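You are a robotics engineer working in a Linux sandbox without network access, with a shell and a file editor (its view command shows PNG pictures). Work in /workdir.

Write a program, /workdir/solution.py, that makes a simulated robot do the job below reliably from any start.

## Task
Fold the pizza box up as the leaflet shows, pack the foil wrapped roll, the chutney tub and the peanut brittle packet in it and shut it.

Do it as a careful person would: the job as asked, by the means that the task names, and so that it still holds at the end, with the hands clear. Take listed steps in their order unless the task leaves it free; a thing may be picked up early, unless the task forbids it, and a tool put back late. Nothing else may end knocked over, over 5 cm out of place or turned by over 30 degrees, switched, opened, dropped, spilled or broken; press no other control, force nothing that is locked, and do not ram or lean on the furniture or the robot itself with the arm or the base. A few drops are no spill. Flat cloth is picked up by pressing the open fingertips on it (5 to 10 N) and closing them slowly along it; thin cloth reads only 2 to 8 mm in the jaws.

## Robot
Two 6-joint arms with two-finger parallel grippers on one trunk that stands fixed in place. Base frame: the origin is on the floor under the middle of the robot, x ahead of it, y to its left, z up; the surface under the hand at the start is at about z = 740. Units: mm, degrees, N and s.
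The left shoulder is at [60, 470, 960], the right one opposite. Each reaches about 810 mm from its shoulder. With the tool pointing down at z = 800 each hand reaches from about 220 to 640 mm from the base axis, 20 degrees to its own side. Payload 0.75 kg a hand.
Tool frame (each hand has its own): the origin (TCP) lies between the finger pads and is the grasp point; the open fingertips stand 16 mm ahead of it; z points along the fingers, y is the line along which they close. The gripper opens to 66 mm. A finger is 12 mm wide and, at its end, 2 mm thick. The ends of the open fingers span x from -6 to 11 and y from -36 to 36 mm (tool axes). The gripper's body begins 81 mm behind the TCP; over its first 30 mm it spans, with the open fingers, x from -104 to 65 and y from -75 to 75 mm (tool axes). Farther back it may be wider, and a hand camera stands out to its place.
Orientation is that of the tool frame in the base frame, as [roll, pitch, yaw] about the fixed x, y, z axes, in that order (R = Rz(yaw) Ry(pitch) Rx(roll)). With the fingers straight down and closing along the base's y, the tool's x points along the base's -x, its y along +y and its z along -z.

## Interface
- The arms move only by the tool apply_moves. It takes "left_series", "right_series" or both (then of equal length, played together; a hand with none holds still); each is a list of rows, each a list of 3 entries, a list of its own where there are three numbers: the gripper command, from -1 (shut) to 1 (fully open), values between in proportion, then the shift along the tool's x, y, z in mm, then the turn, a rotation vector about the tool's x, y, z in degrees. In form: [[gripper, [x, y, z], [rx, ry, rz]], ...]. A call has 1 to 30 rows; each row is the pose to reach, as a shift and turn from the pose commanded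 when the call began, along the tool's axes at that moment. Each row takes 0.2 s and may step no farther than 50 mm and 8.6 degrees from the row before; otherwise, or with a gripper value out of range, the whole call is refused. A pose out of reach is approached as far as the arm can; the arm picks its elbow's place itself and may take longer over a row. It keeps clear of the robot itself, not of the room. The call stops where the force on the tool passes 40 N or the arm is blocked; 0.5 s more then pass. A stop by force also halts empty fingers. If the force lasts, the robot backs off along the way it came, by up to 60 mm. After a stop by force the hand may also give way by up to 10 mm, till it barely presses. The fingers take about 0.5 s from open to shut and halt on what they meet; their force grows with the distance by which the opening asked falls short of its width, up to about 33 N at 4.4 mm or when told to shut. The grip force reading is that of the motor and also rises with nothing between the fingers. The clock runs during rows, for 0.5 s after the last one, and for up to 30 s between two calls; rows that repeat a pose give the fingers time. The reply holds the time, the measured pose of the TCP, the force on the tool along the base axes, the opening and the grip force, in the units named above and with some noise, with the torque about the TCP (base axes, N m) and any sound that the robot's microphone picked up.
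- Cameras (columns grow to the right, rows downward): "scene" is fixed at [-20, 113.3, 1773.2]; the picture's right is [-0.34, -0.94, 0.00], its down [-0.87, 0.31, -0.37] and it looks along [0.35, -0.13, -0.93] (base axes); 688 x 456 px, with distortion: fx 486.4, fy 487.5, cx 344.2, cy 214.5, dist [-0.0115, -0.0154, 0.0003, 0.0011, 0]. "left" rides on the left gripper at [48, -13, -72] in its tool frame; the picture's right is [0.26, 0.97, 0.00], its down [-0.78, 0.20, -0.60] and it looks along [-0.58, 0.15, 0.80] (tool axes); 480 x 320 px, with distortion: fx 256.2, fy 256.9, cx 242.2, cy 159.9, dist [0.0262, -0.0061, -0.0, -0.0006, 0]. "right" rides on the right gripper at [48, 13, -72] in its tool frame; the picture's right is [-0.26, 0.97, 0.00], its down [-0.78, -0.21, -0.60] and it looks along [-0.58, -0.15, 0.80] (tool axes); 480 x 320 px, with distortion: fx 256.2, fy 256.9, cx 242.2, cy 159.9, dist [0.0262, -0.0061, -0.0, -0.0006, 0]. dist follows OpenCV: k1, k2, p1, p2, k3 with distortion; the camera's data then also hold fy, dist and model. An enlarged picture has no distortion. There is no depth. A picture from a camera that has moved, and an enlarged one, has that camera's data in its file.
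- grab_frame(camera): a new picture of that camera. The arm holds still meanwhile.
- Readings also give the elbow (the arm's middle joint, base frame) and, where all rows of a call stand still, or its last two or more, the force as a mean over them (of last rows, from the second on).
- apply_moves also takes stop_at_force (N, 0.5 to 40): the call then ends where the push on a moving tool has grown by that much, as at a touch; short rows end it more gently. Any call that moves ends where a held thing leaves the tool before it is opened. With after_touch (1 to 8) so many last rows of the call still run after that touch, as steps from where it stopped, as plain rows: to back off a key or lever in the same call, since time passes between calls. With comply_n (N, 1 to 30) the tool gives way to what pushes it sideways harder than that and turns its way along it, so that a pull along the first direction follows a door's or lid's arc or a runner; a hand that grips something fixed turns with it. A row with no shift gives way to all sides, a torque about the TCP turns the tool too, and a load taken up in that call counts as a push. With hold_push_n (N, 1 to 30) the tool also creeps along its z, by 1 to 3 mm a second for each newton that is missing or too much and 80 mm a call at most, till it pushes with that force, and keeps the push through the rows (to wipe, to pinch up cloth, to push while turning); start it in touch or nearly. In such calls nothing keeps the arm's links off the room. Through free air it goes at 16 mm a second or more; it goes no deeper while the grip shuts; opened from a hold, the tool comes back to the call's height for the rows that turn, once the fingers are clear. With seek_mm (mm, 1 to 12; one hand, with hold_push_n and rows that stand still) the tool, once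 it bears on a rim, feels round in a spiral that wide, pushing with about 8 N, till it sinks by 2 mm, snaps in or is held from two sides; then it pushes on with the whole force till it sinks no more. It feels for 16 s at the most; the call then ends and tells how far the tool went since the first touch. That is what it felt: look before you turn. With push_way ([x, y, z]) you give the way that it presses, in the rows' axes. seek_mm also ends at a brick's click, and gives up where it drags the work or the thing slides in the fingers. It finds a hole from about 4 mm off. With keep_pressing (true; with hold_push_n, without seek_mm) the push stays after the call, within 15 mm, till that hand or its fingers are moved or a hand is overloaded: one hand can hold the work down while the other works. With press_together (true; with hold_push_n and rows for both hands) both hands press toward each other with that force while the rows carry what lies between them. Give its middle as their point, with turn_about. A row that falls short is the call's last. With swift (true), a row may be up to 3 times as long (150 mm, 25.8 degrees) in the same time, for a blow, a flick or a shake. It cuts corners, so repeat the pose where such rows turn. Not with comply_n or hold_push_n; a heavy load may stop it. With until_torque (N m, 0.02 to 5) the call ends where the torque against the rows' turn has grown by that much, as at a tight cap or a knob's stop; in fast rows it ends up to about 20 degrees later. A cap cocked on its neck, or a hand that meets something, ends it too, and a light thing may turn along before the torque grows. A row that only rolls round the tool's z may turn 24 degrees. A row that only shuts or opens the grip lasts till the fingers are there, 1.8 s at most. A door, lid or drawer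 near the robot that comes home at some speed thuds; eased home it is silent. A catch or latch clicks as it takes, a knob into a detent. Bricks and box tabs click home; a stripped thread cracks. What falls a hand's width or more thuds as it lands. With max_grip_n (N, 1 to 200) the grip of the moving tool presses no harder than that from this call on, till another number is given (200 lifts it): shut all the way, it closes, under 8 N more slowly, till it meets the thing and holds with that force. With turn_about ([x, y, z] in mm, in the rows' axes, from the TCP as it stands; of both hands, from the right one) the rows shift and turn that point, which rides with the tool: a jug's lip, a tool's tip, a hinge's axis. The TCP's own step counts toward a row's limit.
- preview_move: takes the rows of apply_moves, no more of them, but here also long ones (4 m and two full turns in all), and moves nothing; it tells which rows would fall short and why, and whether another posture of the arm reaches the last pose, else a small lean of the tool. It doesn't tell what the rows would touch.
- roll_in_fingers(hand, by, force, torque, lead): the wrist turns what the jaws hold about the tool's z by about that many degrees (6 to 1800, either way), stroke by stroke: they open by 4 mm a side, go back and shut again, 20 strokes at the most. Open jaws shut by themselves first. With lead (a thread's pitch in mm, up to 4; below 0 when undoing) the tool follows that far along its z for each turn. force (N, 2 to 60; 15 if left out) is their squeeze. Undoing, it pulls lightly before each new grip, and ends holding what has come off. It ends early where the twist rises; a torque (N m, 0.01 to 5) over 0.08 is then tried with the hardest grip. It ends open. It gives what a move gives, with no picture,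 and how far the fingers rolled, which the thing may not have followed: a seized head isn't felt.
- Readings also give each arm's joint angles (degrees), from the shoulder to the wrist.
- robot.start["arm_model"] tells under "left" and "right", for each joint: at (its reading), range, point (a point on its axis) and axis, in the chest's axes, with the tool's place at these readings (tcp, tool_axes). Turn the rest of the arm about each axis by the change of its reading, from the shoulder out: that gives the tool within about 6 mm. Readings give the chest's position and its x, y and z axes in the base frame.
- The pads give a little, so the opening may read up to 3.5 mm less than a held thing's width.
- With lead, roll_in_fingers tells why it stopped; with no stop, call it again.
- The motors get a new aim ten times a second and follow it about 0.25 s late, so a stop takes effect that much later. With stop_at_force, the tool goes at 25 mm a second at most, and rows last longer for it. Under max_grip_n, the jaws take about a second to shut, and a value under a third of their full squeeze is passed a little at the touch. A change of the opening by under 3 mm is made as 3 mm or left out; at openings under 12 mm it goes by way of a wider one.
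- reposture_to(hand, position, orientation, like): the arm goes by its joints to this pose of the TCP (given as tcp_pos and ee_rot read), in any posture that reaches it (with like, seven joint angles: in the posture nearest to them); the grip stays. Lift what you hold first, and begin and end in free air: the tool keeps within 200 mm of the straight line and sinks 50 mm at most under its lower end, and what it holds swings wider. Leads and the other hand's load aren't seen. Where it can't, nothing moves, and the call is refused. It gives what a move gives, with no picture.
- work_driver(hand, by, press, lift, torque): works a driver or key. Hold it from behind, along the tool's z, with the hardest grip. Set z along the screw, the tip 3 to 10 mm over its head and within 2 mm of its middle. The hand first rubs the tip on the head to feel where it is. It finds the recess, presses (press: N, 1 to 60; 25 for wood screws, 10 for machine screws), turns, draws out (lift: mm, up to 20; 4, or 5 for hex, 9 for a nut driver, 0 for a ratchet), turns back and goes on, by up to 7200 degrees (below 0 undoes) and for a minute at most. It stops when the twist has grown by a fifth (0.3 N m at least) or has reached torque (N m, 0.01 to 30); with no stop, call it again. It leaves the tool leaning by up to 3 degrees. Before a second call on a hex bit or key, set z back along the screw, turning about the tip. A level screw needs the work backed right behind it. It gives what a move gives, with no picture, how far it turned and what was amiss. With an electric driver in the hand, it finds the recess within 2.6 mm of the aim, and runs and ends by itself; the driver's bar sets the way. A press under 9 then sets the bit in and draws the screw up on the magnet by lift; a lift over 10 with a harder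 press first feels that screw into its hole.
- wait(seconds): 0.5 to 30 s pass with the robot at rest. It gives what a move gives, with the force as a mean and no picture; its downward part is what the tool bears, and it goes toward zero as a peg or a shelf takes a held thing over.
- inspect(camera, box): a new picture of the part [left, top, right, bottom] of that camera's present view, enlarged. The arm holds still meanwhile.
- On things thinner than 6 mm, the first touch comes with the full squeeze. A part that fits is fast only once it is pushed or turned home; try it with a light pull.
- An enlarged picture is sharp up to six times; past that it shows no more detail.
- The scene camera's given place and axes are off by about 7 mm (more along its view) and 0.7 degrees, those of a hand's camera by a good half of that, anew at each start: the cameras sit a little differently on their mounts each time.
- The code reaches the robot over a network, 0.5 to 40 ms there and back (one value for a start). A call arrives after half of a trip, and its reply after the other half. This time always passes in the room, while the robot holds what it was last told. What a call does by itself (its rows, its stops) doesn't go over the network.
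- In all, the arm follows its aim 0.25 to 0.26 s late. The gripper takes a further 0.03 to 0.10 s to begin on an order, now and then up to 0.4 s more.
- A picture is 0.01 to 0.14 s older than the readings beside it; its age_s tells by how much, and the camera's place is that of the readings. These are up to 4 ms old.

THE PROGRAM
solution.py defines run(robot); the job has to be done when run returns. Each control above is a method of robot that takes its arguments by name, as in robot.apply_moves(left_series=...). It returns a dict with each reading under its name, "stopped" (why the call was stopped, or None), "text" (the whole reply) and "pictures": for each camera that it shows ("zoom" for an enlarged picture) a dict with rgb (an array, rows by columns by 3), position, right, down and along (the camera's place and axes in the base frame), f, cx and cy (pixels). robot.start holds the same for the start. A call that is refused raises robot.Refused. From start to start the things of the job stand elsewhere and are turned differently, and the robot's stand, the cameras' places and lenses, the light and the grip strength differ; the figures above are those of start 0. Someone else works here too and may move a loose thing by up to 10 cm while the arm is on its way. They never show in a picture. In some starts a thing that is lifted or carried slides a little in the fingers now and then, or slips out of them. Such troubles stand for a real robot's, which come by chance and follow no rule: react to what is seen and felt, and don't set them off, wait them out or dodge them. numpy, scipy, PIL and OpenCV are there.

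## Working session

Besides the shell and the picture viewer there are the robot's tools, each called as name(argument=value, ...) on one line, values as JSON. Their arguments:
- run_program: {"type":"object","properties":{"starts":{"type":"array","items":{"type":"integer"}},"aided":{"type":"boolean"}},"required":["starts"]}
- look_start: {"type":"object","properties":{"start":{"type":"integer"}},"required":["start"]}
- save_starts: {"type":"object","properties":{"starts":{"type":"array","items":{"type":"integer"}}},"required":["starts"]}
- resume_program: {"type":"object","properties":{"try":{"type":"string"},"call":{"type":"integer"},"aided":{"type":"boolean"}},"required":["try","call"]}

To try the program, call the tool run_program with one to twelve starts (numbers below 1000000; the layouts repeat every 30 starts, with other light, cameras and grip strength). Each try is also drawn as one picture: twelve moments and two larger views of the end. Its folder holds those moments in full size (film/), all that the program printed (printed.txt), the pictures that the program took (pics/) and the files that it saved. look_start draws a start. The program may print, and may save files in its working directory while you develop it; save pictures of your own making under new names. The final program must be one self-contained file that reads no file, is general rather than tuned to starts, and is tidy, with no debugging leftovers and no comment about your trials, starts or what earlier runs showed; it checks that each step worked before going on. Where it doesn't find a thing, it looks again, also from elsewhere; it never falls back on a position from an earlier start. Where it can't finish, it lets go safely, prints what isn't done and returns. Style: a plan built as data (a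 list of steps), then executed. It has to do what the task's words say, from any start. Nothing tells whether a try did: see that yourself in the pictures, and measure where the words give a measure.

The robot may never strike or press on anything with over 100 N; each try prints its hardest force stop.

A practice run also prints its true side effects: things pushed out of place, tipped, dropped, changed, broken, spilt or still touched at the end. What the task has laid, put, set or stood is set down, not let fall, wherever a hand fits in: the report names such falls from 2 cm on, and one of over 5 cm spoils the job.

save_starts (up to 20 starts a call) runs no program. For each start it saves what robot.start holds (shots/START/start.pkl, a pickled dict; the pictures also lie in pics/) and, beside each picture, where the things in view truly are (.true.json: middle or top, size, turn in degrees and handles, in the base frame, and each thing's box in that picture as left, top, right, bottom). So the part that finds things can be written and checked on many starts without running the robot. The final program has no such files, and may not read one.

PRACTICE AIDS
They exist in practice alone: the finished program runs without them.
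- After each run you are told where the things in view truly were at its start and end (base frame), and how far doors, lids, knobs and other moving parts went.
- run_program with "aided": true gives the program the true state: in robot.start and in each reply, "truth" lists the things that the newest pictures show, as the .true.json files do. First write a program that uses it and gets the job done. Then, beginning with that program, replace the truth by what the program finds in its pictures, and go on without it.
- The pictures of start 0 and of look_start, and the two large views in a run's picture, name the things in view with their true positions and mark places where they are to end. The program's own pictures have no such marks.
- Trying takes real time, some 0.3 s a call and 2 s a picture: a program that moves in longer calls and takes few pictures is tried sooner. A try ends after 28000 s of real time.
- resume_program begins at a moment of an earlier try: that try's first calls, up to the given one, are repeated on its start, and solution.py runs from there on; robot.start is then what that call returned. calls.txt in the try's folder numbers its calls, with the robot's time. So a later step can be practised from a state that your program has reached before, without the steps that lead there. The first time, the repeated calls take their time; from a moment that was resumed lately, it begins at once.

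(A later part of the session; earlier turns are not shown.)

View /workdir/runs/148_start245/film.png

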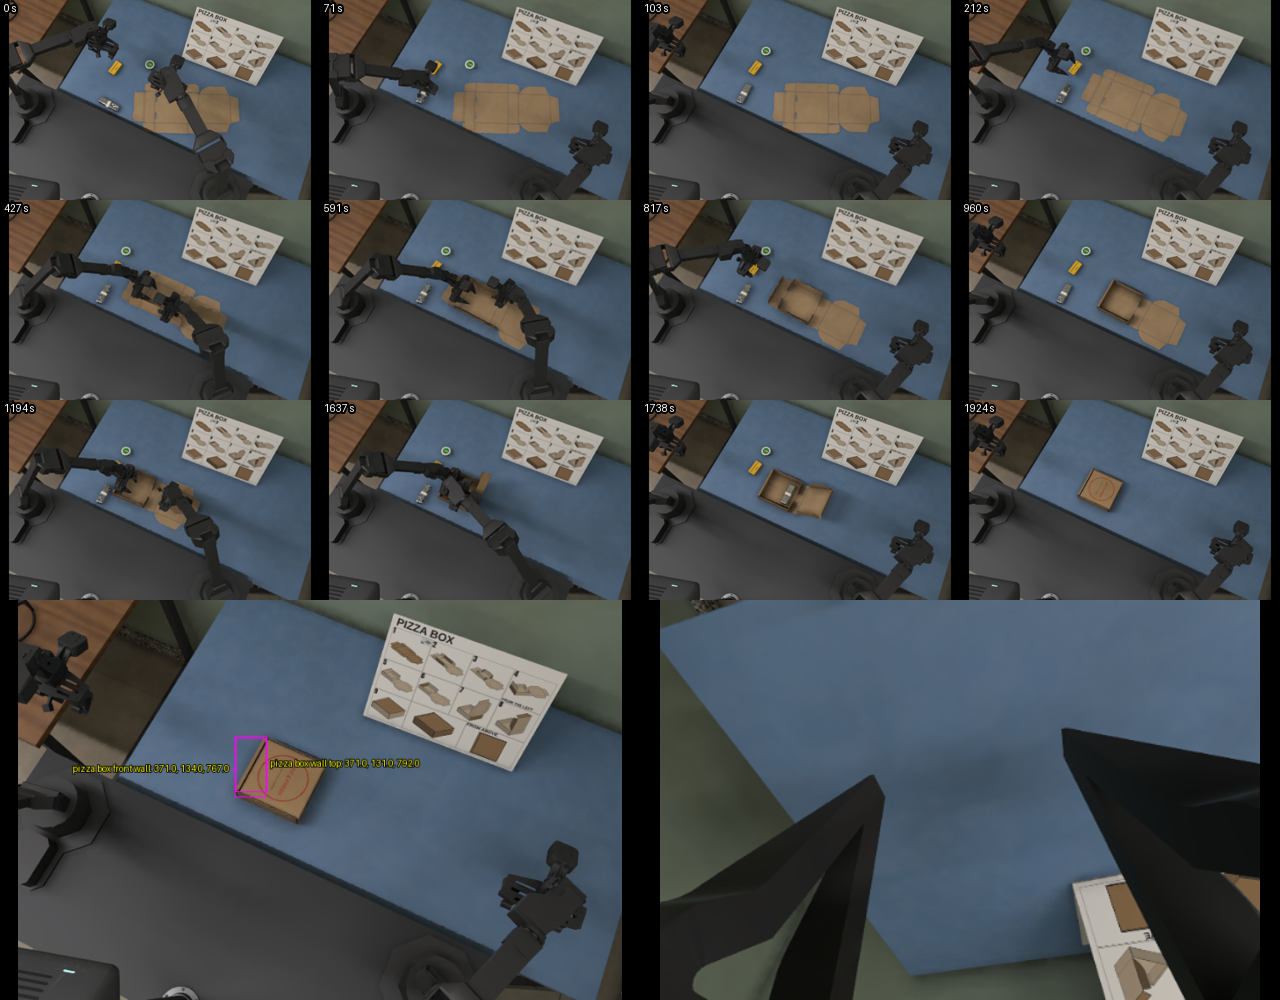

